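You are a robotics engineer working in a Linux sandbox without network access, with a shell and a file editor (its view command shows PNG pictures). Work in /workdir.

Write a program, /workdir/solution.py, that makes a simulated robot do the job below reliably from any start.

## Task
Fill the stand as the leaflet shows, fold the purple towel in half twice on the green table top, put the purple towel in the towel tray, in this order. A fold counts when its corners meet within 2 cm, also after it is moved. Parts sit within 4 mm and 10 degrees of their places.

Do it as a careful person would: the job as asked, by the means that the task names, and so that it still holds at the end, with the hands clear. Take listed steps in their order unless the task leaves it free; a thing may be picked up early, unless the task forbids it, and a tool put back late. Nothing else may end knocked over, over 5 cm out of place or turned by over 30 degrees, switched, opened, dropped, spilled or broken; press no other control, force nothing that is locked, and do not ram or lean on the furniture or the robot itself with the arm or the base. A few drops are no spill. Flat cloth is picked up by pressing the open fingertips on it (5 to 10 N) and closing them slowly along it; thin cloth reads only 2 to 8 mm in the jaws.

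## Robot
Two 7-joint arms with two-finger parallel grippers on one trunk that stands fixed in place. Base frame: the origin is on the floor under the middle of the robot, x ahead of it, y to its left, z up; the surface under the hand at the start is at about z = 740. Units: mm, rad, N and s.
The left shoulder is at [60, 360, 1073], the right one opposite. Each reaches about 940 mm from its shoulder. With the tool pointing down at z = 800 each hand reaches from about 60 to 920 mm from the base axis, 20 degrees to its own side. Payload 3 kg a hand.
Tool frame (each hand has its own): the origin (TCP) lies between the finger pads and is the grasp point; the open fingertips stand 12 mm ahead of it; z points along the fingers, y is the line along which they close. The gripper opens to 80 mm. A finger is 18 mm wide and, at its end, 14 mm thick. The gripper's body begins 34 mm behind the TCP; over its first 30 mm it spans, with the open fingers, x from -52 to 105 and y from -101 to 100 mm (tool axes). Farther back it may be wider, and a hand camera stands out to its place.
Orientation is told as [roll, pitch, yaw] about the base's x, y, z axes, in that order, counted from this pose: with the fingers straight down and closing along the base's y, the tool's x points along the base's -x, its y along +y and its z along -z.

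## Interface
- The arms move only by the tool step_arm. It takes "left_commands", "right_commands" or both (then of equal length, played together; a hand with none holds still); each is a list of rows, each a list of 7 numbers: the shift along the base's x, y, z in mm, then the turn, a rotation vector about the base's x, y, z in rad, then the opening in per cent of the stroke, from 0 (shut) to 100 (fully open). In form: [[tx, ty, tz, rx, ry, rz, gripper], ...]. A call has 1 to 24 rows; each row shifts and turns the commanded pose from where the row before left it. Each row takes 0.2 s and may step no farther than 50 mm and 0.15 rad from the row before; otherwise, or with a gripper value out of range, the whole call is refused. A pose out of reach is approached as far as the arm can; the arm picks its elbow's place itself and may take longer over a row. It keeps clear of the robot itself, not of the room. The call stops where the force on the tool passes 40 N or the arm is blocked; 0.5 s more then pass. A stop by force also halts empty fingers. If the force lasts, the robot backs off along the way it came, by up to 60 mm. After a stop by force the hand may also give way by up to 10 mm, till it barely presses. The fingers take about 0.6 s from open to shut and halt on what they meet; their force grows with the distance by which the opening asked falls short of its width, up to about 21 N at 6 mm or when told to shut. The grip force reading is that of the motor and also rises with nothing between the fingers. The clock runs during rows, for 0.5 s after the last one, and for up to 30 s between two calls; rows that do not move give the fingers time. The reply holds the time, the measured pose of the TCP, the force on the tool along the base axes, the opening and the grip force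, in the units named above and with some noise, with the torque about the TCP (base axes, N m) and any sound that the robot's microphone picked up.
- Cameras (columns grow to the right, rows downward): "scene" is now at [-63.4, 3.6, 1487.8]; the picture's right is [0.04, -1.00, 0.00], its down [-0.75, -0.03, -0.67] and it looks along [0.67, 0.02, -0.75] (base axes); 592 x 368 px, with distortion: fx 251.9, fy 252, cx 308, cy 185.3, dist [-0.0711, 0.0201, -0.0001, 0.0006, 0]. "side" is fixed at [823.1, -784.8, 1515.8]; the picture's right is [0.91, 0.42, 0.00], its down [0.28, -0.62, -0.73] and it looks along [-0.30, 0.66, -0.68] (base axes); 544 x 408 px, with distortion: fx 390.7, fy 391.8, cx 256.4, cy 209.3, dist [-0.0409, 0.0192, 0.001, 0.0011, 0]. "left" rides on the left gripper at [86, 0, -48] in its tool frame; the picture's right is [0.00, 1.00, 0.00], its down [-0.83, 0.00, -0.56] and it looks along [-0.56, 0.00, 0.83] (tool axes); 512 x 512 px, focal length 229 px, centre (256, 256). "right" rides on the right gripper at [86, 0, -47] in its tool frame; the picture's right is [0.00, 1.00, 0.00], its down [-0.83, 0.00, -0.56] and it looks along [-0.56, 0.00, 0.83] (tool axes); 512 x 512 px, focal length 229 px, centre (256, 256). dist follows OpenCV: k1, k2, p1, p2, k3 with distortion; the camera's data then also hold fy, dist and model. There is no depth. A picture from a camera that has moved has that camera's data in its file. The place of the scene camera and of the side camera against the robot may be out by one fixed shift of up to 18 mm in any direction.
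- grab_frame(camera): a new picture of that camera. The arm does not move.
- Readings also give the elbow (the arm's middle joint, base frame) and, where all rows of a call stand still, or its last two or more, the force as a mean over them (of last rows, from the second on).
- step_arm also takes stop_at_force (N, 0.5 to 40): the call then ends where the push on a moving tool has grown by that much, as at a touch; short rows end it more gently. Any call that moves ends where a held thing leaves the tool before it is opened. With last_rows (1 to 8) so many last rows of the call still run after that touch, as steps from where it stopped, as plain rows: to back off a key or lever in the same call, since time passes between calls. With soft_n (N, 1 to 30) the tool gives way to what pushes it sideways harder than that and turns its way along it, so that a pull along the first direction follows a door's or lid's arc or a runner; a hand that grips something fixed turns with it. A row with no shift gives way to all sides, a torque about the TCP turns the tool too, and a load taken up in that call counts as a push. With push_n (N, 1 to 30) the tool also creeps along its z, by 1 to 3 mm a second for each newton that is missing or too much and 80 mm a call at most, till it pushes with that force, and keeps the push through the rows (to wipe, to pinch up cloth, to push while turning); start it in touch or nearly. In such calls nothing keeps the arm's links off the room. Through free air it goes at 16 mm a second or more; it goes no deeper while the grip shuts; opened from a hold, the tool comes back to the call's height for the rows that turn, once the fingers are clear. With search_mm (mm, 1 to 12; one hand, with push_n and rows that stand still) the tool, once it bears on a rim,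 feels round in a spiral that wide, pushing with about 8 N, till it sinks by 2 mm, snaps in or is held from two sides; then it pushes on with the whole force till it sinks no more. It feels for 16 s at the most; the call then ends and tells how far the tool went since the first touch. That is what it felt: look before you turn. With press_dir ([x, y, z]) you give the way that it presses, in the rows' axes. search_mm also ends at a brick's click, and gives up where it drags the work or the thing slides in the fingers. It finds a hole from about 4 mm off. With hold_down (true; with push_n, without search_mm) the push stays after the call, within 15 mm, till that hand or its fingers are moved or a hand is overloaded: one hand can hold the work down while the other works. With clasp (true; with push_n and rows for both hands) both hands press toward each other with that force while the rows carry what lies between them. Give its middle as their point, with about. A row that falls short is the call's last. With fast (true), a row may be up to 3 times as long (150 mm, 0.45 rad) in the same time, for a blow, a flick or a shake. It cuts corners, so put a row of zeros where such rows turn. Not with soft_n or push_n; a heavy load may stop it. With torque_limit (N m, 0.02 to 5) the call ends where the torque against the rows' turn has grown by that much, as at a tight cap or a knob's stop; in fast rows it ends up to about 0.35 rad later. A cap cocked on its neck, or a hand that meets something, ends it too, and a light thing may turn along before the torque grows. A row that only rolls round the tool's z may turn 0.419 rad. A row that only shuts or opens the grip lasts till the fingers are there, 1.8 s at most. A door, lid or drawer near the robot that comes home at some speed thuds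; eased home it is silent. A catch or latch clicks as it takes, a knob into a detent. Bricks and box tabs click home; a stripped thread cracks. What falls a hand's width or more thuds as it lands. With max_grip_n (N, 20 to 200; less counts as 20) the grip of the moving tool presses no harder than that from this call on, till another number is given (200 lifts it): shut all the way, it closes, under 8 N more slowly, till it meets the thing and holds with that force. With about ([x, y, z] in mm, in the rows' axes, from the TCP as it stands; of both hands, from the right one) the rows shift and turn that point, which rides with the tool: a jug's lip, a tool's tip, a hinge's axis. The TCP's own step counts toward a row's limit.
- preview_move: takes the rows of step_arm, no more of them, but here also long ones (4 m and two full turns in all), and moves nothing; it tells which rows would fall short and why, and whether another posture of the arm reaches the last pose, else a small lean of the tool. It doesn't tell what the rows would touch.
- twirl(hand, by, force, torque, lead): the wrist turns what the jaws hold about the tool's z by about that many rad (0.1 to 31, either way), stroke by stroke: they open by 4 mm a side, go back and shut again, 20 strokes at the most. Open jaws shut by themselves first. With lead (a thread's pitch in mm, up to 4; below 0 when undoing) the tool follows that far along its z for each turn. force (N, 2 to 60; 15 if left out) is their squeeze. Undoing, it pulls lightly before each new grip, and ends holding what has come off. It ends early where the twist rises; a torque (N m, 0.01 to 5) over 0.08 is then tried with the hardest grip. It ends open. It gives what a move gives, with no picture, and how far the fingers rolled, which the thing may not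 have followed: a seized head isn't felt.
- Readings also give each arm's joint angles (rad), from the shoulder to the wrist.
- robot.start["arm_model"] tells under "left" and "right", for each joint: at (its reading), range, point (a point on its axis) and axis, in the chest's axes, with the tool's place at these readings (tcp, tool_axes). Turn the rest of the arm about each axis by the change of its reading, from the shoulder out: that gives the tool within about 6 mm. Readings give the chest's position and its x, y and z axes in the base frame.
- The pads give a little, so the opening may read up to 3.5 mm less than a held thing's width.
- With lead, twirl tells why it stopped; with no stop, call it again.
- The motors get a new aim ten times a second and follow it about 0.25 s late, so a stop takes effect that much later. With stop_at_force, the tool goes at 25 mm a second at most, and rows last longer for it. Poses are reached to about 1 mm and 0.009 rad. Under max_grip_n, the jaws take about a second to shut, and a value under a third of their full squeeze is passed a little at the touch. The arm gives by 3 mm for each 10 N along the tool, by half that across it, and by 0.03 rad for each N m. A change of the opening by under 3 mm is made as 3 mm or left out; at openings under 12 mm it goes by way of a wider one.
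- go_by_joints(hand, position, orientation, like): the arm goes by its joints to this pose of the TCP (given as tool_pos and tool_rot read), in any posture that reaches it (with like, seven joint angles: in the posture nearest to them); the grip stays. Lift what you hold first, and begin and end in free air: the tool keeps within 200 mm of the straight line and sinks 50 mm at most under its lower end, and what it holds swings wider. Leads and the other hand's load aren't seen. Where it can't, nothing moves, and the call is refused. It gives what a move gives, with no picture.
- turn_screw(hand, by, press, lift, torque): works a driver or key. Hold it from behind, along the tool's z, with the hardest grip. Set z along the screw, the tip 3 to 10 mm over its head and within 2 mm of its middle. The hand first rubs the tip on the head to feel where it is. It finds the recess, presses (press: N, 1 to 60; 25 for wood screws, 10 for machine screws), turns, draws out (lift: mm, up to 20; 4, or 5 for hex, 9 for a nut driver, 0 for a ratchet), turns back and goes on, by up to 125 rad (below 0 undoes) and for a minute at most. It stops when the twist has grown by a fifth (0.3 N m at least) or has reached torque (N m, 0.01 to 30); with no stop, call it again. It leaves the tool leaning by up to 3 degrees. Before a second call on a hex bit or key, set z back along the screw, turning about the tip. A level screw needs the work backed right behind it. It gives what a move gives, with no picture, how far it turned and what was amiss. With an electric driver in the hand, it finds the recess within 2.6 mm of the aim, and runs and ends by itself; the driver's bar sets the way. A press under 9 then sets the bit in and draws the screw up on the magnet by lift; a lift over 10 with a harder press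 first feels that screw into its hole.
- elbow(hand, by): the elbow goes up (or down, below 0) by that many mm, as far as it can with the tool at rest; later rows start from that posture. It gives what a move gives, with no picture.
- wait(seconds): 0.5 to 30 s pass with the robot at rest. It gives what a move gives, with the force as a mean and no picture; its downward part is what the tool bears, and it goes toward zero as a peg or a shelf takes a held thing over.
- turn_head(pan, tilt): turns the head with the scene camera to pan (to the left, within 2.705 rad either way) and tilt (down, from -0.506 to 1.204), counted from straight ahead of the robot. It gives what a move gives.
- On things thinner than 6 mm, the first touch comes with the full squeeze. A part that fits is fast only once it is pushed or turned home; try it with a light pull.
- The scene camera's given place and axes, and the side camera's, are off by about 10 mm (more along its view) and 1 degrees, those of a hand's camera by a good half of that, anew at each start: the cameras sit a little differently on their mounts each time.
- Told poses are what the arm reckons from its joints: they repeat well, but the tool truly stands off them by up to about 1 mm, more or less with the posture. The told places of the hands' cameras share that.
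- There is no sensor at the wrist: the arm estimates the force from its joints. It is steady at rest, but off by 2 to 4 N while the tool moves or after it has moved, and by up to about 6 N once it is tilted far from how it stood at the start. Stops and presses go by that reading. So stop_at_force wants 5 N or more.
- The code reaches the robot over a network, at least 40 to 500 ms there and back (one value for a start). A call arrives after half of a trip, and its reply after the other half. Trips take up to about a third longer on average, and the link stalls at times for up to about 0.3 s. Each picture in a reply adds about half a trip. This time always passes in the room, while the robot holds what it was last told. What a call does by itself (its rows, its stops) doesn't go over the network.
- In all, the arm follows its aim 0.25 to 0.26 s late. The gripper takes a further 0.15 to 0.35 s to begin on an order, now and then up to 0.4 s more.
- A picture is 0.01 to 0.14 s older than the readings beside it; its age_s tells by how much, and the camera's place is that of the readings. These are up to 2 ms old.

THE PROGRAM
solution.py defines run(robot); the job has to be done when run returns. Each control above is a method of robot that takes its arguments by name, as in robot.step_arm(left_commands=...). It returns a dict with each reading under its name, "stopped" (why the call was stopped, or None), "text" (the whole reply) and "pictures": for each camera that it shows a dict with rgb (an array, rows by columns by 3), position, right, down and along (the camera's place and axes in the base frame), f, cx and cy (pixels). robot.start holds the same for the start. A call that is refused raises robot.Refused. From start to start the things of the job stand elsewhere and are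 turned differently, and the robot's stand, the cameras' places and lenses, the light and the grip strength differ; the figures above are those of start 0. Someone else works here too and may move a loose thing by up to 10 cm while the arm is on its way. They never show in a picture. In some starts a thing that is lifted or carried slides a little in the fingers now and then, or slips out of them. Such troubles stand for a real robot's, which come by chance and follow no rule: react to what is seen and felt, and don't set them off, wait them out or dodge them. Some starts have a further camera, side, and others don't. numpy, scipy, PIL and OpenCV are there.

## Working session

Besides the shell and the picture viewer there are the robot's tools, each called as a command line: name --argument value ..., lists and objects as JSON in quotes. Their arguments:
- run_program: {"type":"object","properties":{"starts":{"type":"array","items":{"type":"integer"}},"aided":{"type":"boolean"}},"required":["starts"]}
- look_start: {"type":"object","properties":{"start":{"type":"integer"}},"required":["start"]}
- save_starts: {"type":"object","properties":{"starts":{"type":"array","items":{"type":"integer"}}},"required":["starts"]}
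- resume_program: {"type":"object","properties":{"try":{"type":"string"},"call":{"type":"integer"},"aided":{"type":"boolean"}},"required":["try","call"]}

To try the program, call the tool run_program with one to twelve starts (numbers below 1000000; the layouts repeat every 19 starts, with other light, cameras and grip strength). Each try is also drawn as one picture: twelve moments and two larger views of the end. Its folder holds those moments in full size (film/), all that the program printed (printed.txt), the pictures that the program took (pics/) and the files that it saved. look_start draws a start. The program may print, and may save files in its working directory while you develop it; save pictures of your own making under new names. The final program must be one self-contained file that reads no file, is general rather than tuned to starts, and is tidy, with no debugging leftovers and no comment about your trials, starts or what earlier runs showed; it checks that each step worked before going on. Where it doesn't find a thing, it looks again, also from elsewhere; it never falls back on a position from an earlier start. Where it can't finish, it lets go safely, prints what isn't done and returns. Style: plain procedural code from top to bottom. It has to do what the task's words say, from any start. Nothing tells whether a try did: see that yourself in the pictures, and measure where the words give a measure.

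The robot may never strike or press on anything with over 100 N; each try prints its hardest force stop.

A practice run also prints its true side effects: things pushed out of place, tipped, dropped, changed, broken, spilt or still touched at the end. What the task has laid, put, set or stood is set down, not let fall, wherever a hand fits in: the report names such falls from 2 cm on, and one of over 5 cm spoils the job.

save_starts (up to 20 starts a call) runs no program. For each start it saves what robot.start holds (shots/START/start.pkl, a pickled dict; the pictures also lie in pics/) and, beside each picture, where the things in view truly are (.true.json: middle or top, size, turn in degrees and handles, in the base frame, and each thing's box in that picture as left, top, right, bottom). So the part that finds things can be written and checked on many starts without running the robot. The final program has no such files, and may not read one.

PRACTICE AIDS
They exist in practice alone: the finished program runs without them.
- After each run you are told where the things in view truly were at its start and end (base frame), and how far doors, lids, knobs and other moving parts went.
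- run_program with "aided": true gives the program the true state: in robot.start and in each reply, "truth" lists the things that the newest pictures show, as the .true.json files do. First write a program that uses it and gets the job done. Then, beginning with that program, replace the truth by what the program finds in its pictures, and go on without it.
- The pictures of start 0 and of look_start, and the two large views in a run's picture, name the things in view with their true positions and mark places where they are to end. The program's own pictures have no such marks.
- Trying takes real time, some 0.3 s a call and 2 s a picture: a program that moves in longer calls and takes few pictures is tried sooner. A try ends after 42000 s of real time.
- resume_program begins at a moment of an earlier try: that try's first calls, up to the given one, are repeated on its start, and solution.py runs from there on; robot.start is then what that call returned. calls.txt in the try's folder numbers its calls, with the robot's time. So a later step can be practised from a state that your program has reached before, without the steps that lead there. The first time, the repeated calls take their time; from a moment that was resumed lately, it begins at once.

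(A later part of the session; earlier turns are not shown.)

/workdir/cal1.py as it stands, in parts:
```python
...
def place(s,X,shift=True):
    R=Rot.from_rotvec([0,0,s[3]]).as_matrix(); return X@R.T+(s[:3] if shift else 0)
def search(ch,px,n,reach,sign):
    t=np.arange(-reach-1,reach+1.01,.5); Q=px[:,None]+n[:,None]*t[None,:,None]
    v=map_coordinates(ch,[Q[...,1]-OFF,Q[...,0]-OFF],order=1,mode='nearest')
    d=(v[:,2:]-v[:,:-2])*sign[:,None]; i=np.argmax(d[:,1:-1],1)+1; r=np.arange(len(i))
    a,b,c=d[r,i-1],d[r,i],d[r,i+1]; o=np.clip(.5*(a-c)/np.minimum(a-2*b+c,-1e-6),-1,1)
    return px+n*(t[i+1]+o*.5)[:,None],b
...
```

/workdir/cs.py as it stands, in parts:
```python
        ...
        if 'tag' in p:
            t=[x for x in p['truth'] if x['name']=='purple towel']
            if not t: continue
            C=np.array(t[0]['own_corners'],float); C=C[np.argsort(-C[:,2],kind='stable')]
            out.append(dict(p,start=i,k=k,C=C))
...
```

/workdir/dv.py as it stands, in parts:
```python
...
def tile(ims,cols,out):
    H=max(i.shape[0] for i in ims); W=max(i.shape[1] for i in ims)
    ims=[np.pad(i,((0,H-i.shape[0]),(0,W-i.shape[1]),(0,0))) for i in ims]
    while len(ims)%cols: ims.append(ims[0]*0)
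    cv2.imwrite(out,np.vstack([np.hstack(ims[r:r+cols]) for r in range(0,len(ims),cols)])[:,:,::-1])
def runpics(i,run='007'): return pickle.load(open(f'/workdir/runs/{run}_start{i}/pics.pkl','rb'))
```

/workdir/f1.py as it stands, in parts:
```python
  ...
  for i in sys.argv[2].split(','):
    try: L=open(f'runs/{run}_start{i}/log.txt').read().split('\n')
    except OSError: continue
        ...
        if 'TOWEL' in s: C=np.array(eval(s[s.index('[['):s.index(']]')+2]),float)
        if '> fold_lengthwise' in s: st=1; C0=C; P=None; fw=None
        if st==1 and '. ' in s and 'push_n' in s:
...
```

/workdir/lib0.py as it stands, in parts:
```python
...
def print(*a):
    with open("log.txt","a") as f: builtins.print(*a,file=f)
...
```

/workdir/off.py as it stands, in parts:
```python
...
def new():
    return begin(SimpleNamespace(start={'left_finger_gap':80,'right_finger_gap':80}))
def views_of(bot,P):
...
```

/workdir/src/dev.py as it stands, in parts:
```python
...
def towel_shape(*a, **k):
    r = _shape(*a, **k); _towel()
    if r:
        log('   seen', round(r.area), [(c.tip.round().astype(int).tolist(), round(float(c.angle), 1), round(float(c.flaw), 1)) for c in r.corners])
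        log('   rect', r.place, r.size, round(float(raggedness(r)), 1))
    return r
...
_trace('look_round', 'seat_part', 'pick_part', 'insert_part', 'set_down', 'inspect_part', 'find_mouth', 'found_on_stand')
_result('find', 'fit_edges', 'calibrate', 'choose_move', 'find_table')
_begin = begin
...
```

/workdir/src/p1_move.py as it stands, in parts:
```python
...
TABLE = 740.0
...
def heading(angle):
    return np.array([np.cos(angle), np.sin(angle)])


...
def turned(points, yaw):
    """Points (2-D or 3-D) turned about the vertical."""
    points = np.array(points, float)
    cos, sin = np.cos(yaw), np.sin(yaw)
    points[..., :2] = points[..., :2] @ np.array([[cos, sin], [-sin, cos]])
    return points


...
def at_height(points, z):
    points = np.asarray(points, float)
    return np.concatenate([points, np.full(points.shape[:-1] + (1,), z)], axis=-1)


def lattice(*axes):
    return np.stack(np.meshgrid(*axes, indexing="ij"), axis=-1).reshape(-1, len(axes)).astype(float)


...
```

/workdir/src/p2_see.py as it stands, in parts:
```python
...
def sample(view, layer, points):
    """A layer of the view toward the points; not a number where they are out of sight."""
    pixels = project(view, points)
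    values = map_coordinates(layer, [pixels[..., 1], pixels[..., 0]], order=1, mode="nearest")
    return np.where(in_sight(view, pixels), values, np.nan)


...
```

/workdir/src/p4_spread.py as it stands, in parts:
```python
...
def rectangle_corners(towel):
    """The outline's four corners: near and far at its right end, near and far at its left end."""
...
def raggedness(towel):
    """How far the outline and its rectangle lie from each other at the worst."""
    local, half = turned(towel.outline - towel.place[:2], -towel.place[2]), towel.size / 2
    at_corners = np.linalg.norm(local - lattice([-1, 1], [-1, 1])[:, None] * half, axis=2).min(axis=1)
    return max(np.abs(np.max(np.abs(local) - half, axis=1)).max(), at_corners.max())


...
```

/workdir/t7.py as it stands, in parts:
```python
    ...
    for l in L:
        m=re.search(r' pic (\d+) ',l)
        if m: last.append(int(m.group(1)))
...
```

View /workdir/v/a.png

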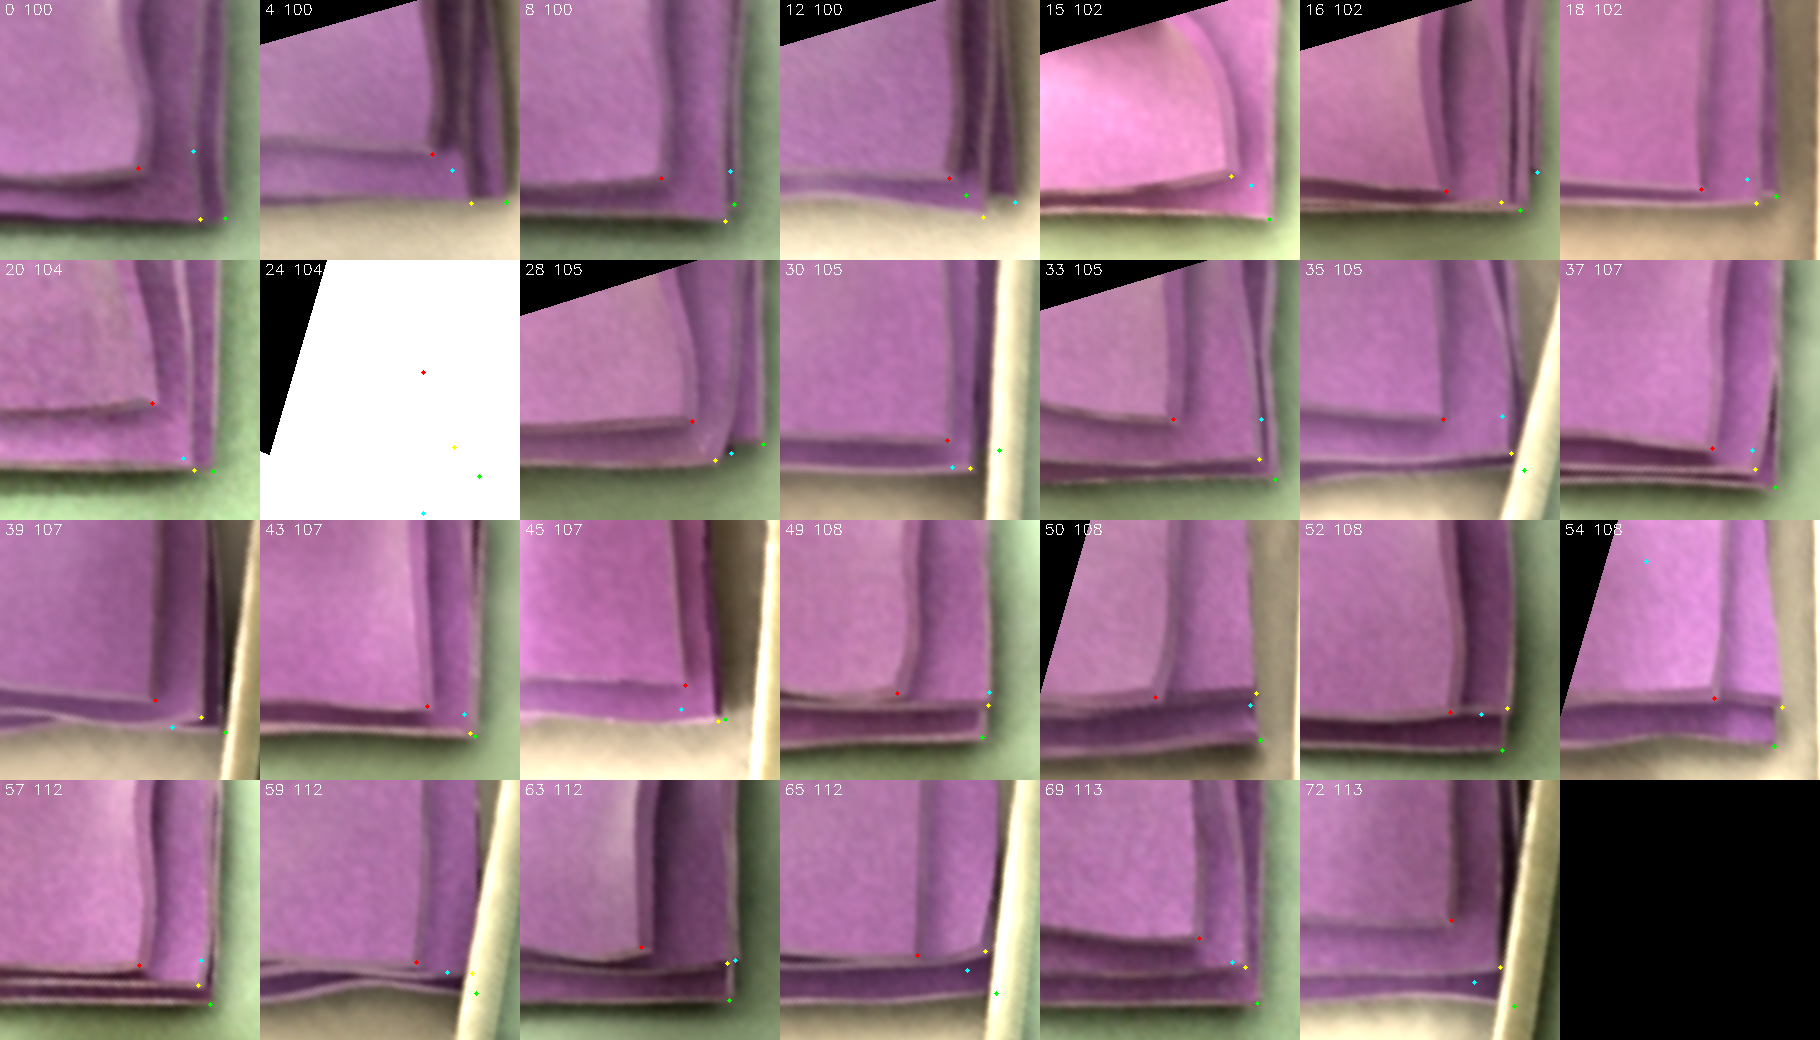

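```bash
cd /workdir && cat > ct.py <<'E'
from off import *
from scipy.spatial.distance import pdist
S=pickle.load(open('cs.pkl','rb'))
def top_tip(view, corner, sides, z, thr=0.08):
    chroma = np.log(np.maximum(view.rgb @ (0.5, -1.0, 0.5), 2))
    steps, tip = np.arange(-34, 12, 0.5), np.full(2, -14.0)
    for axis in (1, 0, 1, 0):
        spots = lattice(steps, tip[1 - axis] - np.arange(5, 15))[:, ::1 - 2 * axis]
        profile = np.nanmean(sample(view, chroma, at_height(corner + spots @ sides, z)).reshape(len(steps), -1), axis=1)
        drop = np.nan_to_num(profile[:-4] - profile[4:])
        first = np.argmax((drop[:-1] > thr) & (drop[:-1] >= drop[1:]))
        tip[axis] = steps[first + 2]
    return tip
def outer_tips(view,corner,sides,z):
    spots=lattice(*[np.arange(-30,25,0.5)]*2)
    spots=spots[sample(view,view.tone[...,:2].min(axis=2),at_height(corner+spots@sides,z))>0.2]
    return spots[np.argmax(spots@heading(np.radians([25,45,65])),axis=0)]
for thr in (.05,.08,.12):
  E=[]
  for n,p in enumerate(S):
    if p['tag']!='top' or n==15: continue
    bot,_=new(); P=runpics(p['start'],'047'); views_of(bot,P[:2]); v=views_of(bot,[p])[0]
    z=TABLE+26+2*p['intray']; L=(p['C'][:,:2]-p['corner'][:2])@p['sides'].T
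    t=top_tip(v,p['corner'][:2],p['sides'],z,thr); o=outer_tips(v,p['corner'][:2],p['sides'],TABLE+5+4*p['intray'])
    ray=v.origin-p['corner']; E.append(t-L[0])
    if thr==.08: print(n,p['start'],int(p['intray']),'angle',round(np.degrees(np.arctan2(np.linalg.norm(ray[:2]),ray[2]))),'err',t-L[0],'z',p['C'][0,2]-740,'outer',o.round().tolist(),'true',L[1:].round().tolist(),'meas',round(pdist(np.vstack([t,o])).max(),1),'MAX',round(pdist(L).max(),1))
  print(thr,np.median(E,axis=0),np.std(E,axis=0))
E
python3 ct.py 2>&1 | grep -v Warn
```

```text
  profile = np.nanmean(sample(view, chroma, at_height(corner + spots @ sides, z)).reshape(len(steps), -1), axis=1)
0.05 [ 0. -0.] [2.4 4.8]
0 100 0 angle 28 err [ 0.7 -0.7] z 27.0 outer [[4.0, 4.0], [4.0, 4.0], [2.0, 4.0]] true [[5.0, -1.0], [3.0, 4.0], [-17.0, -5.0]] meas 14.4 MAX 21.6
4 100 1 angle 38 err [-2.6  1.4] z 26.0 outer [[-1.0, 4.0], [-2.0, 6.0], [-2.0, 6.0]] true [[2.0, -0.0], [-1.0, 5.0], [-10.0, -10.0]] meas 9.6 MAX 18.0
8 100 0 angle 29 err [0.8 1. ] z 24.0 outer [[4.0, -2.0], [3.0, -1.0], [-1.0, 2.0]] true [[6.0, 1.0], [0.0, 2.0], [-11.0, -0.0]] meas 10.6 MAX 17.1
12 100 1 angle 38 err [-2.   0.9] z 27.0 outer [[3.0, -6.0], [-2.0, 3.0], [-3.0, 4.0]] true [[6.0, -1.0], [-3.0, -12.0], [-1.0, 2.0]] meas 11.7 MAX 14.4
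16 102 0 angle 37 err [0.7 1.1] z 20.0 outer [[0.0, -1.0], [0.0, 0.0], [0.0, 0.0]] true [[3.0, 0.0], [3.0, 1.0], [-11.0, 2.0]] meas 10.7 MAX 18.2
18 102 1 angle 28 err [0.2 0.9] z 23.0 outer [[-2.0, 3.0], [-3.0, 4.0], [-4.0, 4.0]] true [[3.0, 1.0], [-1.0, 5.0], [-8.0, -5.0]] meas 15.5 MAX 16.1
20 104 0 angle 27 err [-0.4  0.1] z 26.0 outer [[0.0, 0.0], [-0.0, 2.0], [-0.0, 2.0]] true [[3.0, -1.0], [2.0, 2.0], [-3.0, -7.0]] meas 11.1 MAX 12.7
24 104 1 angle 35 err [ 0.6 -0.5] z 25.0 outer [[10.0, -12.0], [-0.0, 3.0], [-2.0, 4.0]] true [[-5.0, -0.0], [-2.0, 4.0], [8.0, -12.0]] meas 27.4 MAX 27.0
28 105 0 angle 36 err [ 0.  -1.1] z 24.0 outer [[-2.0, -8.0], [-8.0, 4.0], [-9.0, 5.0]] true [[3.0, 1.0], [-6.0, 7.0], [-5.0, -5.0]] meas 14.8 MAX 12.2
30 105 1 angle 29 err [-0.2  0.6] z 25.0 outer [[2.0, -3.0], [1.0, -2.0], [1.0, -2.0]] true [[4.0, -0.0], [-5.0, 4.0], [-1.0, -10.0]] meas 2.0 MAX 14.3
33 105 0 angle 36 err [-0.4  4.1] z 24.0 outer [[2.0, 3.0], [2.0, 4.0], [2.0, 4.0]] true [[1.0, 4.0], [4.0, 4.0], [-15.0, -2.0]] meas 13.0 MAX 20.0
35 105 1 angle 29 err [0.  0.6] z 24.0 outer [[0.0, 0.0], [-0.0, 2.0], [-2.0, 2.0]] true [[0.0, 5.0], [2.0, 6.0], [-15.0, -1.0]] meas 12.6 MAX 18.4
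37 107 0 angle 28 err [-1.1 -0.1] z 24.0 outer [[6.0, 0.0], [4.0, 2.0], [4.0, 2.0]] true [[5.0, 2.0], [7.0, 3.0], [-6.0, -5.0]] meas 9.7 MAX 14.9
39 107 1 angle 28 err [-1.2  0.1] z 25.0 outer [[2.0, 4.0], [1.0, 4.0], [1.0, 4.0]] true [[2.0, 3.0], [3.0, 6.0], [0.0, -10.0]] meas 11.3 MAX 16.0
43 107 0 angle 28 err [ 0.4 -0.9] z 24.0 outer [[2.0, 1.0], [2.0, 2.0], [0.0, 2.0]] true [[5.0, 4.0], [4.0, 4.0], [-4.0, -2.0]] meas 6.2 MAX 11.3
45 107 1 angle 28 err [-0.6 -1.6] z 25.0 outer [[-1.0, -2.0], [-2.0, -2.0], [-3.0, -1.0]] true [[2.0, 1.0], [-2.0, -0.0], [-5.0, -13.0]] meas 4.7 MAX 14.9
49 108 0 angle 28 err [-0.2  1.1] z 26.0 outer [[3.0, -1.0], [3.0, -1.0], [2.0, 0.0]] true [[-2.0, 4.0], [5.0, 2.0], [-11.0, 0.0]] meas 13.7 MAX 19.0
50 108 1 angle 38 err [-2.7  1.6] z 29.0 outer [[-0.0, 4.0], [-1.0, 4.0], [-2.0, 4.0]] true [[-7.0, 7.0], [2.0, 6.0], [-13.0, 1.0]] meas 17.5 MAX 23.2
52 108 0 angle 28 err [-0.5  0.6] z 26.0 outer [[6.0, -2.0], [5.0, -1.0], [4.0, -0.0]] true [[-1.0, 5.0], [7.0, 0.0], [-5.0, -7.0]] meas 5.5 MAX 14.4
54 108 1 angle 38 err [-3.7 -0.9] z 30.0 outer [[0.0, 3.0], [-0.0, 4.0], [-2.0, 4.0]] true [[-5.0, 8.0], [-1.0, 3.0], [-54.0, -34.0]] meas 9.5 MAX 64.8
57 112 0 angle 29 err [0.7 1.1] z 24.0 outer [[4.0, 0.0], [3.0, 1.0], [2.0, 2.0]] true [[3.0, 2.0], [5.0, 2.0], [-9.0, -2.0]] meas 10.5 MAX 14.9
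59 112 1 angle 29 err [0.4 0.9] z 26.0 outer [[2.0, -2.0], [2.0, -2.0], [0.0, -1.0]] true [[-1.0, 4.0], [2.0, 3.0], [-4.0, -6.0]] meas 4.0 MAX 10.8
63 112 0 angle 29 err [0.3 1.5] z 28.0 outer [[3.0, 0.0], [3.0, 0.0], [2.0, 1.0]] true [[-3.0, 4.0], [5.0, 2.0], [-9.0, 2.0]] meas 12.5 MAX 16.2
65 112 1 angle 29 err [1.5 1.6] z 24.0 outer [[2.0, -0.0], [2.0, 0.0], [1.0, 1.0]] true [[-4.0, 5.0], [3.0, 5.0], [-5.0, -6.0]] meas 11.1 MAX 17.1
69 113 0 angle 26 err [0.7 0.1] z 23.0 outer [[6.0, 3.0], [4.0, 4.0], [4.0, 4.0]] true [[-1.0, 3.0], [7.0, 5.0], [-7.0, -4.0]] meas 13.5 MAX 16.4
72 113 1 angle 26 err [-0.5 -0.3] z 27.0 outer [[6.0, -3.0], [6.0, -3.0], [5.0, -2.0]] true [[-0.0, 3.0], [7.0, 3.0], [-0.0, -9.0]] meas 16.5 MAX 18.8
0.08 [-0.1  0.6] [1.2 1.1]
0.12 [-0.1  0.9] [3.  5.6]
```

```bash
cd /workdir && cat > f1w.py <<'E'
from off import *
import re
run=sys.argv[1]; rows=[]
for i in sys.argv[2].split(','):
    L=open(f'runs/{run}_start{i}/log.txt').read().split('\n'); P=runpics(int(i),run); bot,scene=new(); views_of(bot,P[:2])
    k=[j for j,l in enumerate(L) if 'find_table' in l][-1]; scene.table=np.array(re.findall(r'-?\d+\.\d*',(L[k].split('find_table')[1]+L[k+1]))[:4],float).reshape(2,2)
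    stage=False; pics=[]
    for l in L:
        if '> fold_l' in l: stage=True; pics=[]; picks=None
        if stage and '> pinch' in l: picks=l
        m=re.search(r' pic (\d+)',l)
        if m: pics.append(int(m[1]))
        if stage and 'TOWEL' in l:
            C=np.array(eval(l[l.index('[['):l.index(']]')+2]),float); stage=False
            t=towel_shape(scene,views_of(bot,[P[j] for j in pics[-2:]]),TABLE+7)
            if t is None or abs(t.size[0]-136)>25 or abs(t.size[1]-453)>30: continue
            Lc=turned(C[:,:2]-t.place[:2],-t.place[2]); R=turned(rectangle_corners(t)-t.place[:2],-t.place[2]); out=f'{i} {t.size} r{raggedness(t):.0f}'
            for e,sg in enumerate((-1,1)):
                k=[j for j in np.argsort(-C[:,2],kind='stable') if Lc[j,1]*sg>0]
                if len(k)!=2: continue
                d=np.abs(Lc[k[0]])-np.abs(Lc[k[1]]); w=R[e,1,0]-R[e,0,0]
                out+=f' | d {d} w {w:.1f}'; rows.append((d[0],w))
            print(out)
rows=np.array(rows); print(np.polyfit(np.abs(rows[:,0]),rows[:,1],1)*10)
for r in rows[np.argsort(rows[:,0])]: print(r,end=' ')
E
python3 f1w.py 047 100,101,102,104,105,106,107,108,112,113,117 2>&1 | grep -v Warn; python3 f1w.py 034 38,39,40,43,45,46,47,48,49,50,53 2>&1 | tail -22
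```

```text
100 [136.3 457.7] r17 | d [19.  10.1] w 136.8 | d [  4. -12.] w 130.7
100 [137.1 455.3] r10 | d [12.   3.1] w 137.2 | d [ 5. -5.] w 136.8
102 [135.5 457.6] r15 | d [  4.8 -10.1] w 135.8 | d [11.6  7.7] w 136.3
102 [136.8 450. ] r14 | d [ 3.1 -2.7] w 136.5 | d [12.2 -0.1] w 137.5
104 [137.5 460.7] r19 | d [ 5.3 10.9] w 138.1 | d [ 10.3 -13.8] w 133.9
105 [134.6 457.1] r16 | d [  7.3 -13.1] w 133.5 | d [-1.2 12.1] w 134.1
105 [137.3 450.8] r18 | d [ 9.4 -6. ] w 136.5 | d [18.1  9. ] w 137.6
107 [137.  455.6] r13 | d [ 3.7 -8.5] w 134.7 | d [11.9  8.9] w 138.8
107 [137.8 456.8] r13 | d [ 3.4 -7.5] w 134.8 | d [8.  4.6] w 139.0
108 [135.5 457.1] r7 | d [ 6.  -1.9] w 134.4 | d [15.   0.7] w 137.8
108 [135.3 460.5] r13 | d [-3.2 -8.9] w 128.5 | d [11.8  8.2] w 136.7
112 [136.8 455.8] r18 | d [ 0.2 -4. ] w 130.6 | d [13.2  5.5] w 140.0
112 [136.8 454.6] r15 | d [ 4.1 -5. ] w 132.1 | d [13.   0.8] w 139.1
113 [136.7 460.9] r14 | d [ 9.1 -8.9] w 134.1 | d [12.1  9.8] w 139.5
117 [133.2 461.1] r14 | d [ 0.1 14. ] w 136.2 | d [ -8.9 -16.1] w 126.9
[   3.2 1328.8]
[ -8.9 126.9] [ -3.2 128.5] [ -1.2 134.1] [  0.1 136.2] [  0.2 130.6] [  3.1 136.5] [  3.4 134.8] [  3.7 134.7] [  4.  130.7] [  4.1 132.1] [  4.8 135.8] [  5.  136.8] [  5.3 138.1] [  6.  134.4] [  7.3 133.5] [  8. 139.] [  9.1 134.1] [  9.4 136.5] [ 10.3 133.9] [ 11.6 136.3] [ 11.8 136.7] [ 11.9 138.8] [ 12.  137.2] [ 12.1 139.5] [ 12.2 137.5] [ 13.  139.1] [ 13.2 140. ] [ 15.  137.8] [ 18.1 137.6] [ 19.  136.8] 
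Traceback (most recent call last):
  File "/workdir/f1w.py", line 24, in <module>
    rows=np.array(rows); print(np.polyfit(np.abs(rows[:,0]),rows[:,1],1)*10)
                                                 ~~~~^^^^^
IndexError: too many indices for array: array is 1-dimensional, but 2 were indexed
```

```bash
cd /workdir && python3 fe.py 047 100,102,104,105,107,108,112,113,117 | grep -v fold_l | cut -c1-60; python3 ev.py 047 117,101,106 | cut -c1-150
```

```text
100 [181] fold_c 137x230 r10 g8.5>7.0  order [0, 1, 2, 3] al
100 [205] carry_ 141x229 r8 g17.4>11.2  order [0, 1, 2, 3] a
100 [313] fold_c 140x228 r9 g13.7>12.8  order [3, 2, 1, 0] a
100 [337] carry_ 141x228 r10 g13.9>11.4  order [3, 2, 0, 1] 
102 [206] fold_c 138x244 r20 g7.3>4.5  order [3, 2, 1, 0] al
102 [305] fold_c 138x226 r11 g12.6>7.3  order [1, 0, 3, 2] a
102 [326] carry_ 141x230 r11 g15.0>12.6  order [1, 0, 3, 2] 
104 [319] fold_c 139x229 r10 g8.1>6.9  order [0, 1, 2, 3] al
104 [343] carry_ 141x231 r14 g18.3>12.6  order [0, 1, 2, 3] 
105 [297] fold_c 138x229 r7 g7.8>6.7  order [3, 2, 1, 0] alo
105 [318] carry_ 139x232 r7 g16.6>15.1  order [3, 2, 1, 0] a
105 [422] fold_c 138x225 r5 g9.2>6.5  order [3, 2, 1, 0] alo
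105 [443] carry_ 141x227 r12 g15.1>12.4  order [3, 2, 1, 0] 
107 [250] fold_c 136x230 r11 g8.8>6.8  order [3, 2, 1, 0] al
107 [271] carry_ 141x230 r9 g16.8>15.1  order [3, 2, 1, 0] a
107 [354] fold_c 139x228 r7 g8.4>6.6  order [3, 2, 1, 0] alo
107 [375] carry_ 140x229 r7 g15.8>14.8  order [3, 2, 1, 0] a
108 [207] fold_c 137x230 r11 g11.8>7.6  order [3, 2, 1, 0] a
108 [226] carry_ 139x228 r8 g17.4>15.4  order [3, 2, 1, 0] a
108 [391] fold_c 139x231 r8 g9.0>6.7  order [2, 3, 0, 1] alo
108 [412] carry_ 142x227 r8 g17.6>12.3  order [2, 3, 0, 1] a
112 [177] fold_c 136x229 r11 g7.0>6.2  order [3, 2, 1, 0] al
112 [198] carry_ 140x229 r10 g16.2>14.5  order [3, 2, 1, 0] 
112 [337] fold_c 137x228 r12 g10.0>7.2  order [3, 2, 1, 0] a
112 [358] carry_ 140x230 r10 g16.5>14.2  order [3, 2, 1, 0] 
113 [360] fold_c 140x230 r13 g9.0>5.9  order [3, 2, 1, 0] al
113 [383] carry_ 142x231 r11 g16.5>14.5  order [3, 2, 1, 0] 
117 [348] fold_c 134x260 r12 g8.4>6.4  order [1, 0, 2, 3] al
== 117

 181s [113] p37 open 0.29 148x240 r47: E[] corner Pr !touch+ trail
 215s [125] p38 open 0.24 152x662 r63: Pl !touch+ tip+ LAY-1
 256s [140] p40 open 0.67 191x468 r83: E[1.05] Plr !touch+ LAY1.00 !touch
 294s [154] p42 open 0.54 156x471 r99: E[3.57] Plr !touch+ LAY1.00 !touch
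 333s [168] p44 open 0.55 186x426 r130: corner Pl !touch Pl !touch+ trail
 384s [187] p45 open 0.1 260x782 r112: tip- trail !touch
 410s [198] p47 open 0.15 98x184 r31: corner Pr !touch !left Pr !touch !left Pr !touch+ trail
 473s [225] p48 open 0.13 119x554 r57: tip- trail
 499s [236] p50 open 0.33 132x334 r67: corner Pl !touch+ trail
 525s [247] p51 open 0.09 243x822 r150: tip- trail !touch
 551s [258] p53 open 0.18 136x170 r29:
 555s [262] p55 open 0.18 135x161 r24: E[] corner Pr !touch Pr !touch+ trail
 616s [282] p56 open 0.24 213x651 r64: Pl !touch+ tip+ LAY-1
 654s [297] p58 open 0.59 187x409 r61: E[2.82, 1.65] Plr !touch !left !left Pr !touch+ LAY1.00 !touch
 710s [321] p60 open 0.91 272x433 r45: E[3.25] Plr !touch+ LAY-1.00
 746s [335] p62 open 0.98 271x449 r11: FOLD1 Plr !touch
 784s [348] p64 open 0.5 133x461 r14: FOLD2 Pl !touch
 817s [362] p66 open 0.29 134x260 r12:
 818s [365] p68 open 0.29 136x263 r13: E[] corner Pr !touch+ trail
 852s [376] p69 open 0.29 159x701 r46: Pl !touch !left+ tip+ LAY-1 !touch
 888s [391] p71 open 0.56 171x415 r50: E[2.86, 2.51] Plr !touch Pl !touch+ LAY1.00 !touch
 939s [413] p73 open 0.54 193x387 r97: E[3.67] Plr !touch Pl !touch+ LAY1.00
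 992s [435] p75 open 0.58 203x398 r92: corner Pl !touch Pl !touch+ trail
 1034s [454] p76 open 0.1 278x737 r78: tip- trail !touch
 1060s [465] p78 open 0.17 137x143 r18: corner Pr !touch Pr !touch+ trail
 1112s [484] p79 open 0.15 229x466 r86: tip- trail
== 101

== 106

 181s [114] p37 open 0.27 150x210 r40: E[] corner Pr !touch Pr !touch Pr !touch+ trail
 245s [139] p38 open 0.15 230x533 r134: tip- trail
 271s [150] p40 open 0.28 138x257 r42: corner Pl !touch+ trail
 306s [161] p41 open 0.18 151x639 r64: Pr !touch Pr Pr Pr- tip- trail
 357s [190] p43 open 0.34 128x338 r46: corner Pr !touch+ trail
 389s [201] p44 open 0.2 162x737 r54: Pl Pl Pl Pl- tip- trail
 430s [226] p46 open 0.44 162x354 r53:
 432s [229] p48 open 0.44 162x354 r55: E[2.59] Plr !touch Plr !touch+ LAY1.00 !touch
 489s [251] p50 open 0.52 153x424 r68: E[2.43] Plr !touch+ LAY-1.00 !touch
 526s [265] p52 open 0.4 119x423 r44: E[3.56, 3.54] Plr !touch+ LAY-1.00
 565s [279] p54 open 0.3 81x429 r48: corner Pr !touch+ trail
 599s [290] p55 open 0.29 189x793 r26: Pl !touch Pl !touch+ tip+ LAY-1 !touch
 650s [313] p57 open 0.65 229x404 r121: E[3.88, 3.31] Plr !touch+ LAY1.00
 682s [327] p59 open 0.98 270x448 r9: FOLD1 Plr !touch ! (right hand): the force on the tool passed i ! (right hand): the force on the tool passed i !
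 723s [344] p61 open 0.36 98x330 r39:
 725s [347] p63 open 0.36 98x432 r37:
 728s [350] p65 open 0.36 100x434 r37: E[2.04] Plr !touch Pr !touch+ LAY1.00
 780s [371] p67 open 0.56 151x475 r40: E[4.95, 3.91, 3.65] Plr !touch+ LAY1.00
 818s [385] p69 open 0.56 151x445 r38: E[4.79, 3.03, 2.94] Plr !touch+ LAY1.00
 856s [399] p71 open 0.63 176x445 r46: E[4.92, 3.83, 3.49] Plr !touch+ LAY-1.00
 888s [413] p73 open 0.99 272x453 r11: FOLD1 Plr !touch ! (right hand): the force on the tool passed i ! (right hand): the force on the tool passed i 
 928s [429] p75 open 0.42 129x296 r36:
 931s [432] p77 open 0.42 115x439 r36:
 933s [435] p79 open 0.42 116x440 r37: E[] corner Pr ! (right hand): the force on the tool passed i ! (right hand): the force on the tool passed i Pr 
 963s [453] p81 open 0.42 116x439 r36: E[] corner Pr ! (right hand): the force on the tool passed i ! (right hand): the force on the tool passed i Pr 
 1018s [476] p82 open 0.27 213x753 r44: Pl !touch+ tip+ LAY-1 !touch
 1053s [490] p84 open 0.57 160x451 r45: E[4.87, 3.96, 2.57] Plr !touch+ LAY1.00
 1085s [504] p86 open 0.97 269x450 r17: E[4.89, 4.75] Plr !touch+ LAY-1.00
 1119s [518] p88 open 1.0 274x454 r7: FOLD1 Plr
```

```bash
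cd /workdir && grep -n "choose_move\|err bath\|> seat_part\|left the tool" runs/047_start101/log.txt | sed -e 's/  */ /g' | cut -c1-230 | sed -n 6,50p; grep -m4 "= find " runs/047_start101/log.txt; cat runs/047_start101/printed.txt
```

```text
224:[61] 105/307 > seat_part bath foam
231:[63] 108/314 err bath foam [0.33 0.45] -1.1 z [740.0, 816.0] tilt 0
233:[64] 108/316 = choose_move {part=bath foam aim=seat pick=[763.33 279.45 790. -0.53 0. 0. ] put=[660.69 567.23 796. -2. 0. 0. ] place=[660.69 567.23 4.28] grip=(0.00 0.00 0.00 50.00) width=27.00 worth=17.79} 0.2s
243:[71] 121/344 . 14 l [683.7, 436.4, 885.6] [-1.46 0. 0. ] F[1.6, 0.8, -2.2] g0.0 STOP stopped in row 9 (left hand): the held thing left the tool; the commanded pose is now the measured one
273:[86] 139/389 err bath foam [-1.33 0.43] 89.0 z [740.0, 767.0] tilt 90
275:[87] 139/390 = choose_move {part=bath foam aim=shift pick=[645.67 447.43 758.49 -0.72 0.52 0. ] put=[668. 372. 758.49 -0.77 0.52 0. ] place=[668. 372. -3.91] grip=(3.14 0.52 0.00 18.49) width=27.00 worth=15.94} 0.0s
295:[98] 158/438 err bath foam [-0.15 -0.38] -89.8 z [739.0, 768.0] tilt 90
297:[99] 158/439 = choose_move {part=bath foam aim=shift pick=[667.85 370.62 757. -0.76 0. 0. ] put=[668. 372. 757. -0.77 0. 0. ] place=[668. 372. -3.91] grip=(3.14 0.00 0.00 17.00) width=27.00 worth=24.00} 0.1s
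317:[110] 176/481 err bath foam [-0.58 0.36] -90.0 z [738.0, 770.0] tilt 90
319:[111] 176/482 = choose_move {part=bath foam aim=shift pick=[668.42 373.36 757. -0.77 0. 0. ] put=[668. 372. 757. -0.77 0. 0. ] place=[668. 372. -3.91] grip=(3.14 0.00 0.00 17.00) width=27.00 worth=24.00} 0.2s
339:[122] 195/520 err bath foam [-0.85 0.39] 90.0 z [737.0, 769.0] tilt 90
341:[123] 195/521 = choose_move {part=bath foam aim=shift pick=[668.15 371.39 757. -0.77 0. 0. ] put=[668. 372. 757. -0.77 0. 0. ] place=[668. 372. -3.91] grip=(3.14 0.00 0.00 17.00) width=27.00 worth=24.00} 0.2s
363:[136] 214/573 err bath foam [-0.3 -0.27] 89.9 z [737.0, 769.0] tilt 90
365:[137] 214/575 = choose_move {part=bath foam aim=shift pick=[668.7 371.73 757. -0.77 0. 0. ] put=[668. 372. 757. -0.77 0. 0. ] place=[668. 372. -3.91] grip=(3.14 0.00 0.00 17.00) width=27.00 worth=24.00} 0.1s
386:[149] 234/624 err bath foam [-0.76 -0.18] -89.8 z [737.0, 769.0] tilt 90
388:[150] 234/626 = choose_move {part=bath foam aim=shift pick=[667.24 371.82 757. -0.76 0. 0. ] put=[668. 372. 757. -0.77 0. 0. ] place=[668. 372. -3.91] grip=(3.14 0.00 0.00 17.00) width=27.00 worth=24.00} 0.1s
409:[162] 252/680 err bath foam [-0.33 0.53] -89.5 z [737.0, 769.0] tilt 90
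411:[163] 252/681 = choose_move {part=bath foam aim=shift pick=[667.67 372.53 757. -0.76 0. 0. ] put=[668. 372. 757. -0.77 0. 0. ] place=[668. 372. -3.91] grip=(3.14 0.00 0.00 17.00) width=27.00 worth=24.00} 0.2s
427:[169] 259/697 err bath foam [-0.86 -0.35] 90.0 z [739.0, 768.0] tilt 90
429:[170] 259/698 = choose_move {part=bath foam aim=tip pick=[710.56 362.87 758.03 -0.65 -0.35 0. ] put=[668. 352. 790. -1.32 1.22 0. ] place=[668. 352. -4.46] grip=(3.14 -0.35 -12.00 18.03) width=27.00 worth=18.27} 0.0s
435:[175] 268/716 . 6 l [710.5, 362.6, 854.2] [-0.65 -0.34 0. ] F[2.6, 1.5, -3.1] g16.2 STOP stopped in row 6 (left hand): the held thing left the tool; the commanded pose is now the measured one
446:[180] 273/728 err bath foam [ 38.14 -46.35] -89.0 z [735.0, 772.0] tilt 90
469:[191] 288/765 err bath foam [-0.74 0.28] -89.5 z [735.0, 772.0] tilt 90
471:[192] 288/766 = choose_move {part=bath foam aim=shift pick=[681.26 402.28 757. -0.66 0. 0. ] put=[668. 372. 757. -0.77 0. 0. ] place=[668. 372. -3.91] grip=(3.14 0.00 0.00 17.00) width=27.00 worth=23.97} 0.2s
492:[204] 309/820 err bath foam [-0.77 -0.5 ] -89.7 z [735.0, 772.0] tilt 90
494:[205] 309/821 = choose_move {part=bath foam aim=shift pick=[669.23 371.5 757. -0.76 0. 0. ] put=[668. 372. 757. -0.77 0. 0. ] place=[668. 372. -3.91] grip=(3.14 0.00 0.00 17.00) width=27.00 worth=24.00} 0.1s
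514:[216] 327/866 err bath foam [-0.35 -0.24] 89.8 z [737.0, 769.0] tilt 90
516:[217] 327/868 = choose_move {part=bath foam aim=shift pick=[670.65 373.76 757. -0.77 0. 0. ] put=[668. 372. 757. -0.77 0. 0. ] place=[668. 372. -3.91] grip=(3.14 0.00 0.00 17.00) width=27.00 worth=24.00} 0.2s
[6] 6/22    = find ([ 609.5  -254.      1.13] 0.92) 2.3s
[6] 6/34    = find ([647.67 560.52   1.95] 0.94) 4.1s
[6] 6/36    = find ([820.12 349.75  -0.02] 0.98) 0.7s
[25] 39/115    = find ([656.96 563.3    1.94] 1.00) 0.0s
Stopped: the bath foam is not in the stand. Not done: filling the stand; folding the towel and putting it in the tray; a last look at the stand.
```

```bash
cd /workdir && python3 ev.py 047 100,102,104,105,107,108,112,113,115 | sed -e 's/ !touch//g' -e 's/\.00//g' | grep -v ":$" | cut -c1-110 | head -150
```

```text
== 100

 175s [119] p38 open 0.26 150x220 r53: E[] corner Pr+ trail
 215s [131] p39 open 0.2 132x534 r41: Pl+ tip+ LAY-1
 250s [146] p41 open 0.64 179x465 r89: E[3.64] Plr Pr+ LAY1
 302s [168] p43 open 1.0 272x453 r11: FOLD1 Plr
 333s [181] p45 open 0.51 136x458 r17: FOLD2 Pl
 363s [196] p47 open 0.27 137x230 r10: CARRY Pr MOVED
 457s [238] p60 open 0.26 133x236 r8: E[] corner Pr+ trail
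 488s [250] p61 open 0.2 178x442 r59: tip- trail
 512s [261] p63 open 0.31 130x322 r70: corner Pl+ trail
 543s [272] p64 open 0.22 132x638 r36: Pr+ tip+ LAY-1
 577s [286] p66 open 0.63 239x382 r138: E[3.81, 2.23] Plr+ LAY1
 615s [300] p68 open 0.99 271x454 r9: FOLD1 Plr
 650s [313] p70 open 0.52 137x455 r10: FOLD2 Pl
 681s [328] p72 open 0.27 140x228 r9: CARRY Pr
== 102

 193s [138] p44 open 0.27 157x220 r56: E[] corner Pr+ trail
 234s [150] p45 open 0.21 152x772 r56: Pl+ tip+ LAY-1
 268s [165] p47 open 0.6 214x419 r133: E[3.74] Plr+ LAY1
 301s [179] p49 open 0.99 273x452 r9: E[5, 4.72] Plr+ LAY-1
 332s [193] p51 open 1.0 272x453 r8: FOLD1 Plr
 366s [206] p53 open 0.52 135x458 r15: FOLD2 Pr
 418s [230] p58 open 0.28 137x244 r20: E[] corner Pl Pl+ trail
 471s [249] p59 open 0.22 120x709 r76: Pr+ tip+ LAY-1
 510s [264] p61 open 0.59 171x457 r76: E[3.78, 2.68] Plr+ LAY1
 550s [278] p63 open 0.95 270x440 r25: E[3.53, 1.96] Plr+ LAY1
 583s [292] p65 open 0.98 271x450 r11: FOLD1 Plr
 618s [305] p67 open 0.51 137x450 r14: FOLD2 Pr
 649s [320] p69 open 0.27 138x226 r11: CARRY Pr
 700s [343] p74 open 0.27 141x230 r11: MOVED MOVED
== 104

 340s [229] p65 open 0.25 138x215 r42: E[] corner Pr+ trail
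 380s [242] p66 open 0.21 223x745 r54: Pl+ tip+ LAY-1
 416s [257] p68 open 0.4 176x301 r47: E[] corner Pl+ trail
 454s [269] p69 open 0.23 190x640 r66: Pr+ tip+ LAY-1
 490s [284] p71 open 0.63 200x408 r79: E[3.69] Plr Pr+ LAY1
 548s [306] p73 open 0.98 276x448 r10: FOLD1 Plr
 579s [319] p75 open 0.51 137x461 r18: FOLD2 Pl
 610s [334] p77 open 0.26 139x229 r10: CARRY Pr
 667s [360] p84 open 0.27 141x231 r14: MOVED MOVED
== 105

 307s [205] p64 open 0.26 153x215 r48: E[] corner Pr Pr+ trail
 362s [225] p65 open 0.22 164x445 r50: Pl Pl+ tip+ LAY-1
 418s [248] p67 open 0.47 130x457 r95: E[3.72, 2.70] Plr Pr+ LAY1
 469s [270] p69 open 0.81 229x443 r31: E[4.90, 3.79] Plr+ LAY-1
 506s [284] p71 open 1.0 273x454 r6: FOLD1 Plr
 541s [297] p73 open 0.51 135x457 r16: FOLD2 Pr
 573s [312] p75 open 0.27 138x229 r7: CARRY Pr
 654s [347] p85 open 0.27 138x238 r7: E[] corner Pr !left Pr+ trail
 705s [365] p86 open 0.25 163x489 r37: Pl+ tip+ LAY-1
 746s [380] p88 open 0.8 225x445 r48: E[4.84, 3.75] Plr+ LAY1
 783s [395] p90 open 0.98 273x454 r30: E[4.95, 3.89] Plr+ LAY-1
 816s [409] p92 open 1.0 274x453 r8: FOLD1 Plr
 853s [422] p94 open 0.52 137x451 r18: FOLD2 Pr
 885s [437] p96 open 0.27 138x225 r5: CARRY Pr
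== 107

 189s [121] p37 open 0.26 148x206 r36: E[] corner Pr !left+ trail
 230s [134] p38 open 0.19 152x629 r32: Pl Pl Pl Pl- tip- trail
 280s [159] p40 open 0.39 146x350 r64: corner Pl+ trail
 312s [170] p41 open 0.3 196x608 r56: Pr !left Pr Pr+ tip+ LAY-1
 386s [197] p43 open 0.61 202x395 r65: E[3.48, 1.17] Plr !left Pl !left Pl+ LAY1
 449s [223] p45 open 0.9 268x424 r47: E[3.40, 3.32] Plr+ LAY-1
 488s [237] p47 open 0.98 272x448 r9: FOLD1 Plr
 526s [250] p49 open 0.51 137x456 r13: FOLD2 Pr
 558s [265] p51 open 0.27 136x230 r11: CARRY Pr
 637s [300] p62 open 0.27 131x235 r9: E[] corner Pr+ trail
 679s [313] p63 open 0.32 193x747 r88: Pl+ tip+ LAY-1
 718s [327] p65 open 0.58 166x450 r68: E[4.51, 3.73, 1.93] Plr+ LAY1
 756s [341] p67 open 0.99 273x453 r6: FOLD1 Plr
 798s [354] p69 open 0.51 138x457 r13: FOLD2 Pr
 830s [369] p71 open 0.27 139x228 r7: CARRY Pr
== 108

 193s [134] p44 open 0.26 150x212 r44: E[] corner Pr+ trail
 227s [146] p45 open 0.18 160x851 r36: Pl Pl+ tip+ LAY-1
 291s [169] p47 open 0.59 204x418 r126: E[3.98] Plr Pr+ LAY1
 344s [191] p49 open 0.99 272x454 r6: FOLD1 Plr !left
 379s [207] p51 open 0.51 136x457 r7: FOLD2 Pr
 409s [222] p53 open 0.26 137x230 r11: CARRY Pr
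 480s [252] p61 open 0.27 135x230 r7: E[] corner Pr !left Pr !left Pr+ trail
 540s [276] p62 open 0.17 182x850 r92: Pl+ tip+ LAY-1
 580s [291] p64 open 0.42 117x451 r27: E[3.81, 3.80] Plr Pl+ LAY1
 625s [311] p66 open 0.53 142x463 r20: E[4.85, 1.50, 1.19] Plr Plr+ LAY1
 683s [333] p68 open 0.59 162x454 r18: E[4.82, 3.89] Plr Plr !left !left !left Pr+ LAY1
 749s [364] p70 open 0.75 208x452 r13: E[4.95, 4.75] Plr+ LAY-1
 780s [378] p72 open 0.99 273x453 r8: FOLD1 Plr
 815s [391] p74 open 0.51 135x460 r13: FOLD2 Pr
 844s [406] p76 open 0.27 139x231 r8: CARRY Pr
== 112

 183s [122] p37 open 0.25 145x213 r46: E[] corner Pr+ trail
 224s [135] p38 open 0.16 258x753 r125: Pl+ tip+ LAY-1
 265s [150] p40 open 0.68 250x400 r149: E[3.92] Plr+ LAY1
 304s [164] p42 open 1.0 274x453 r8: FOLD1 Plr
 336s [177] p44 open 0.51 137x456 r18: FOLD2 Pr
 366s [192] p46 open 0.26 136x229 r11: CARRY Pr
 448s [228] p57 open 0.27 135x234 r9: E[] corner Pr Pr+ trail
 494s [248] p58 open 0.18 224x774 r101: Pl Pl Pl Pl- tip- trail
 554s [277] p60 open 0.37 131x368 r56: corner Pl Pl+ trail
 606s [296] p61 open 0.25 179x643 r63: Pr+ tip+ LAY-1
 641s [310] p63 open 0.67 224x417 r131: E[4.41, 2.23] Plr+ LAY1
 679s [324] p65 open 1.0 273x453 r9: FOLD1 Plr
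 709s [337] p67 open 0.51 137x455 r15: FOLD2 Pr
 740s [352] p69 open 0.26 137x228 r12: CARRY Pr
== 113

 191s [120] p38 open 0.26 140x220 r48: E[] corner Pr Pr+ trail
 246s [140] p39 open 0.22 198x809 r89: Pl Pl+ tip+ LAY-1
 296s [163] p41 open 0.54 241x335 r143: E[2.69] Plr Pr+ LAY1
 355s [185] p43 open 0.89 255x445 r24: E[4.89, 4.71] Plr+ LAY-1
 390s [199] p45 open 1.0 275x451 r7: FOLD1 Plr !left
 431s [216] p49 open 0.92 264x447 r30: E[4.88, 4.87] Plr+ LAY1
 465s [230] p51 open 0.97 269x450 r29: E[4.90, 4.75] Plr+ LAY-1
 499s [244] p53 open 0.96 269x450 r21: E[4.95, 4.07] Plr !left Pr+ LAY-1
 560s [267] p55 open 0.9 254x452 r38: E[4.87, 4.84] Plr+ LAY1
 597s [281] p57 open 0.95 267x451 r20: E[4.94, 4.14] Plr Pl+ LAY1
 653s [303] p59 open 0.82 223x453 r26: E[4.88, 3.88, 3.18] Plr+ LAY-1
 688s [317] p61 open 1.0 274x453 r7: FOLD1 Plr
 727s [333] p65 open 0.93 263x448 r22: E[4.79, 4.77] Plr+ LAY1
 761s [347] p67 open 0.99 274x454 r9: FOLD1 Plr
 795s [360] p69 open 0.51 137x461 r14: FOLD2 Pr
 828s [375] p71 open 0.27 140x230 r13: CARRY Pr
== 115

 229s [137] p40 open 0.27 150x225 r54: E[] corner Pr+ trail
 270s [149] p41 open 0.2 152x883 r64: Pl+ tip+ LAY-1
 308s [164] p43 open 0.58 222x416 r157: E[3.86] Plr+ LAY1
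 351s [178] p45 open 0.94 273x434 r42: E[3.86, 3.49] Plr+ LAY1
 396s [194] p47 open 0.99 275x452 r10: FOLD1 pv pv pv
 405s [206] p51 open 0.99 275x452 r10: FOLD1 pv pv pv
 413s [217] p55 open 0.99 275x452 r10: FOLD1 pv pv pv
 421s [228] p59 open 0.99 276x452 r10: FOLD1 pv pv pv
 429s [239] p63 open 0.99 275x452 r10: FOLD1 pv pv pv
 437s [250] p67 open 0.99 276x452 r10: FOLD1 pv pv pv
 446s [261] p71 open 0.99 276x452 r10: FOLD1 pv pv pv
 454s [272] p75 open 0.99 276x452 r10: FOLD1 pv pv pv
 461s [283] p79 open 0.99 276x452 r10: FOLD1 pv pv pv
 468s [294] p83 open 0.99 276x452 r10: FOLD1 pv pv pv
 476s [305] p87 open 0.99 276x452 r10: FOLD1 pv pv pv
 483s [316] p91 open 0.99 276x452 r10: FOLD1 pv pv pv
 490s [327] p95 open 0.99 276x452 r10: FOLD1 pv pv pv
 497s [338] p99 open 0.99 276x452 r10: FOLD1 pv pv pv
 504s [349] p103 open 0.99 276x452 r10: FOLD1 pv pv pv
 512s [360] p107 open 0.99 276x452 r10: FOLD1 pv pv pv
 520s [371] p111 open 0.99 276x452 r10: FOLD1 pv pv pv
```

```bash
cd /workdir && cat > hg.py <<'E'
from off import *
import re
run=sys.argv[1]; ims=[]
for i in sys.argv[2].split(','):
    L=open(f'runs/{run}_start{i}/log.txt').read().split('\n'); P=runpics(int(i),run); on=False
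    for l in L:
        if '> carry' in l: on=True
        if '< carry' in l: on=False
        m=re.search(r' pic (\d+)',l)
        if on and m:
            p=P[int(m[1])]; t=[x for x in p['truth'] if x['name']=='purple towel']
            r=p['reply']; pos=np.array(r['right_tool_pos']); yaw=r['right_tool_rot'][2]
            if t:
                C=turned(np.array(t[0]['own_corners'],float)-pos,-yaw); C=C[np.argsort(C[:,1])]
                print(i,m[1],'gap',r['right_finger_gap'],'z',pos[2]-740,C.round().astype(int).tolist())
            im=np.clip(p['pic']['rgb'][250:512,100:412]*1.5,0,255).astype(np.uint8).copy(); cv2.putText(im,f"{i}:{m[1]}",(4,14),0,.5,(255,255,255)); ims.append(im)
tile(ims,5,'v/a.png')
E
python3 hg.py 047 100,102,104,105,107,108,112,113
```

```text
100 52 gap 12.0 z 240.0 [[50, -21, -10], [46, -20, 9], [30, -14, -20], [44, 16, 32]]
100 77 gap 12.2 z 240.20000000000005 [[33, -22, -13], [46, -19, -2], [55, -11, 8], [46, 14, 34]]
102 72 gap 13.3 z 238.10000000000002 [[42, -33, 28], [35, 17, -14], [51, 19, 11], [42, 26, -4]]
104 82 gap 12.6 z 240.20000000000005 [[40, -23, 30], [47, -20, -9], [41, -17, -17], [33, -4, 36]]
105 78 gap 15.8 z 238.5 [[45, 1, 34], [39, 16, -8], [34, 21, -10], [44, 23, 12]]
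105 99 gap 13.2 z 238.60000000000002 [[30, -20, 33], [29, 7, 27], [23, 12, -37], [28, 30, -5]]
107 54 gap 15.4 z 238.0 [[40, 6, -13], [38, 8, 34], [49, 15, -11], [47, 17, -4]]
107 74 gap 15.1 z 238.60000000000002 [[42, 7, -13], [48, 16, -10], [38, 18, 28], [48, 19, -4]]
108 55 gap 16.0 z 237.39999999999998 [[33, -46, 19], [34, 15, -20], [34, 24, 7], [42, 24, -2]]
108 79 gap 12.6 z 238.60000000000002 [[53, -22, 35], [54, 17, -1], [44, 24, 1], [0, 32, -45]]
112 49 gap 14.8 z 238.60000000000002 [[40, 1, 34], [38, 5, -14], [48, 13, -12], [40, 19, -4]]
112 72 gap 14.5 z 239.39999999999998 [[45, -6, 32], [33, 13, -16], [35, 23, -3], [41, 25, -11]]
113 75 gap 15.0 z 238.20000000000005 [[30, 0, 40], [40, 17, -15], [40, 23, 0], [45, 29, -15]]
```

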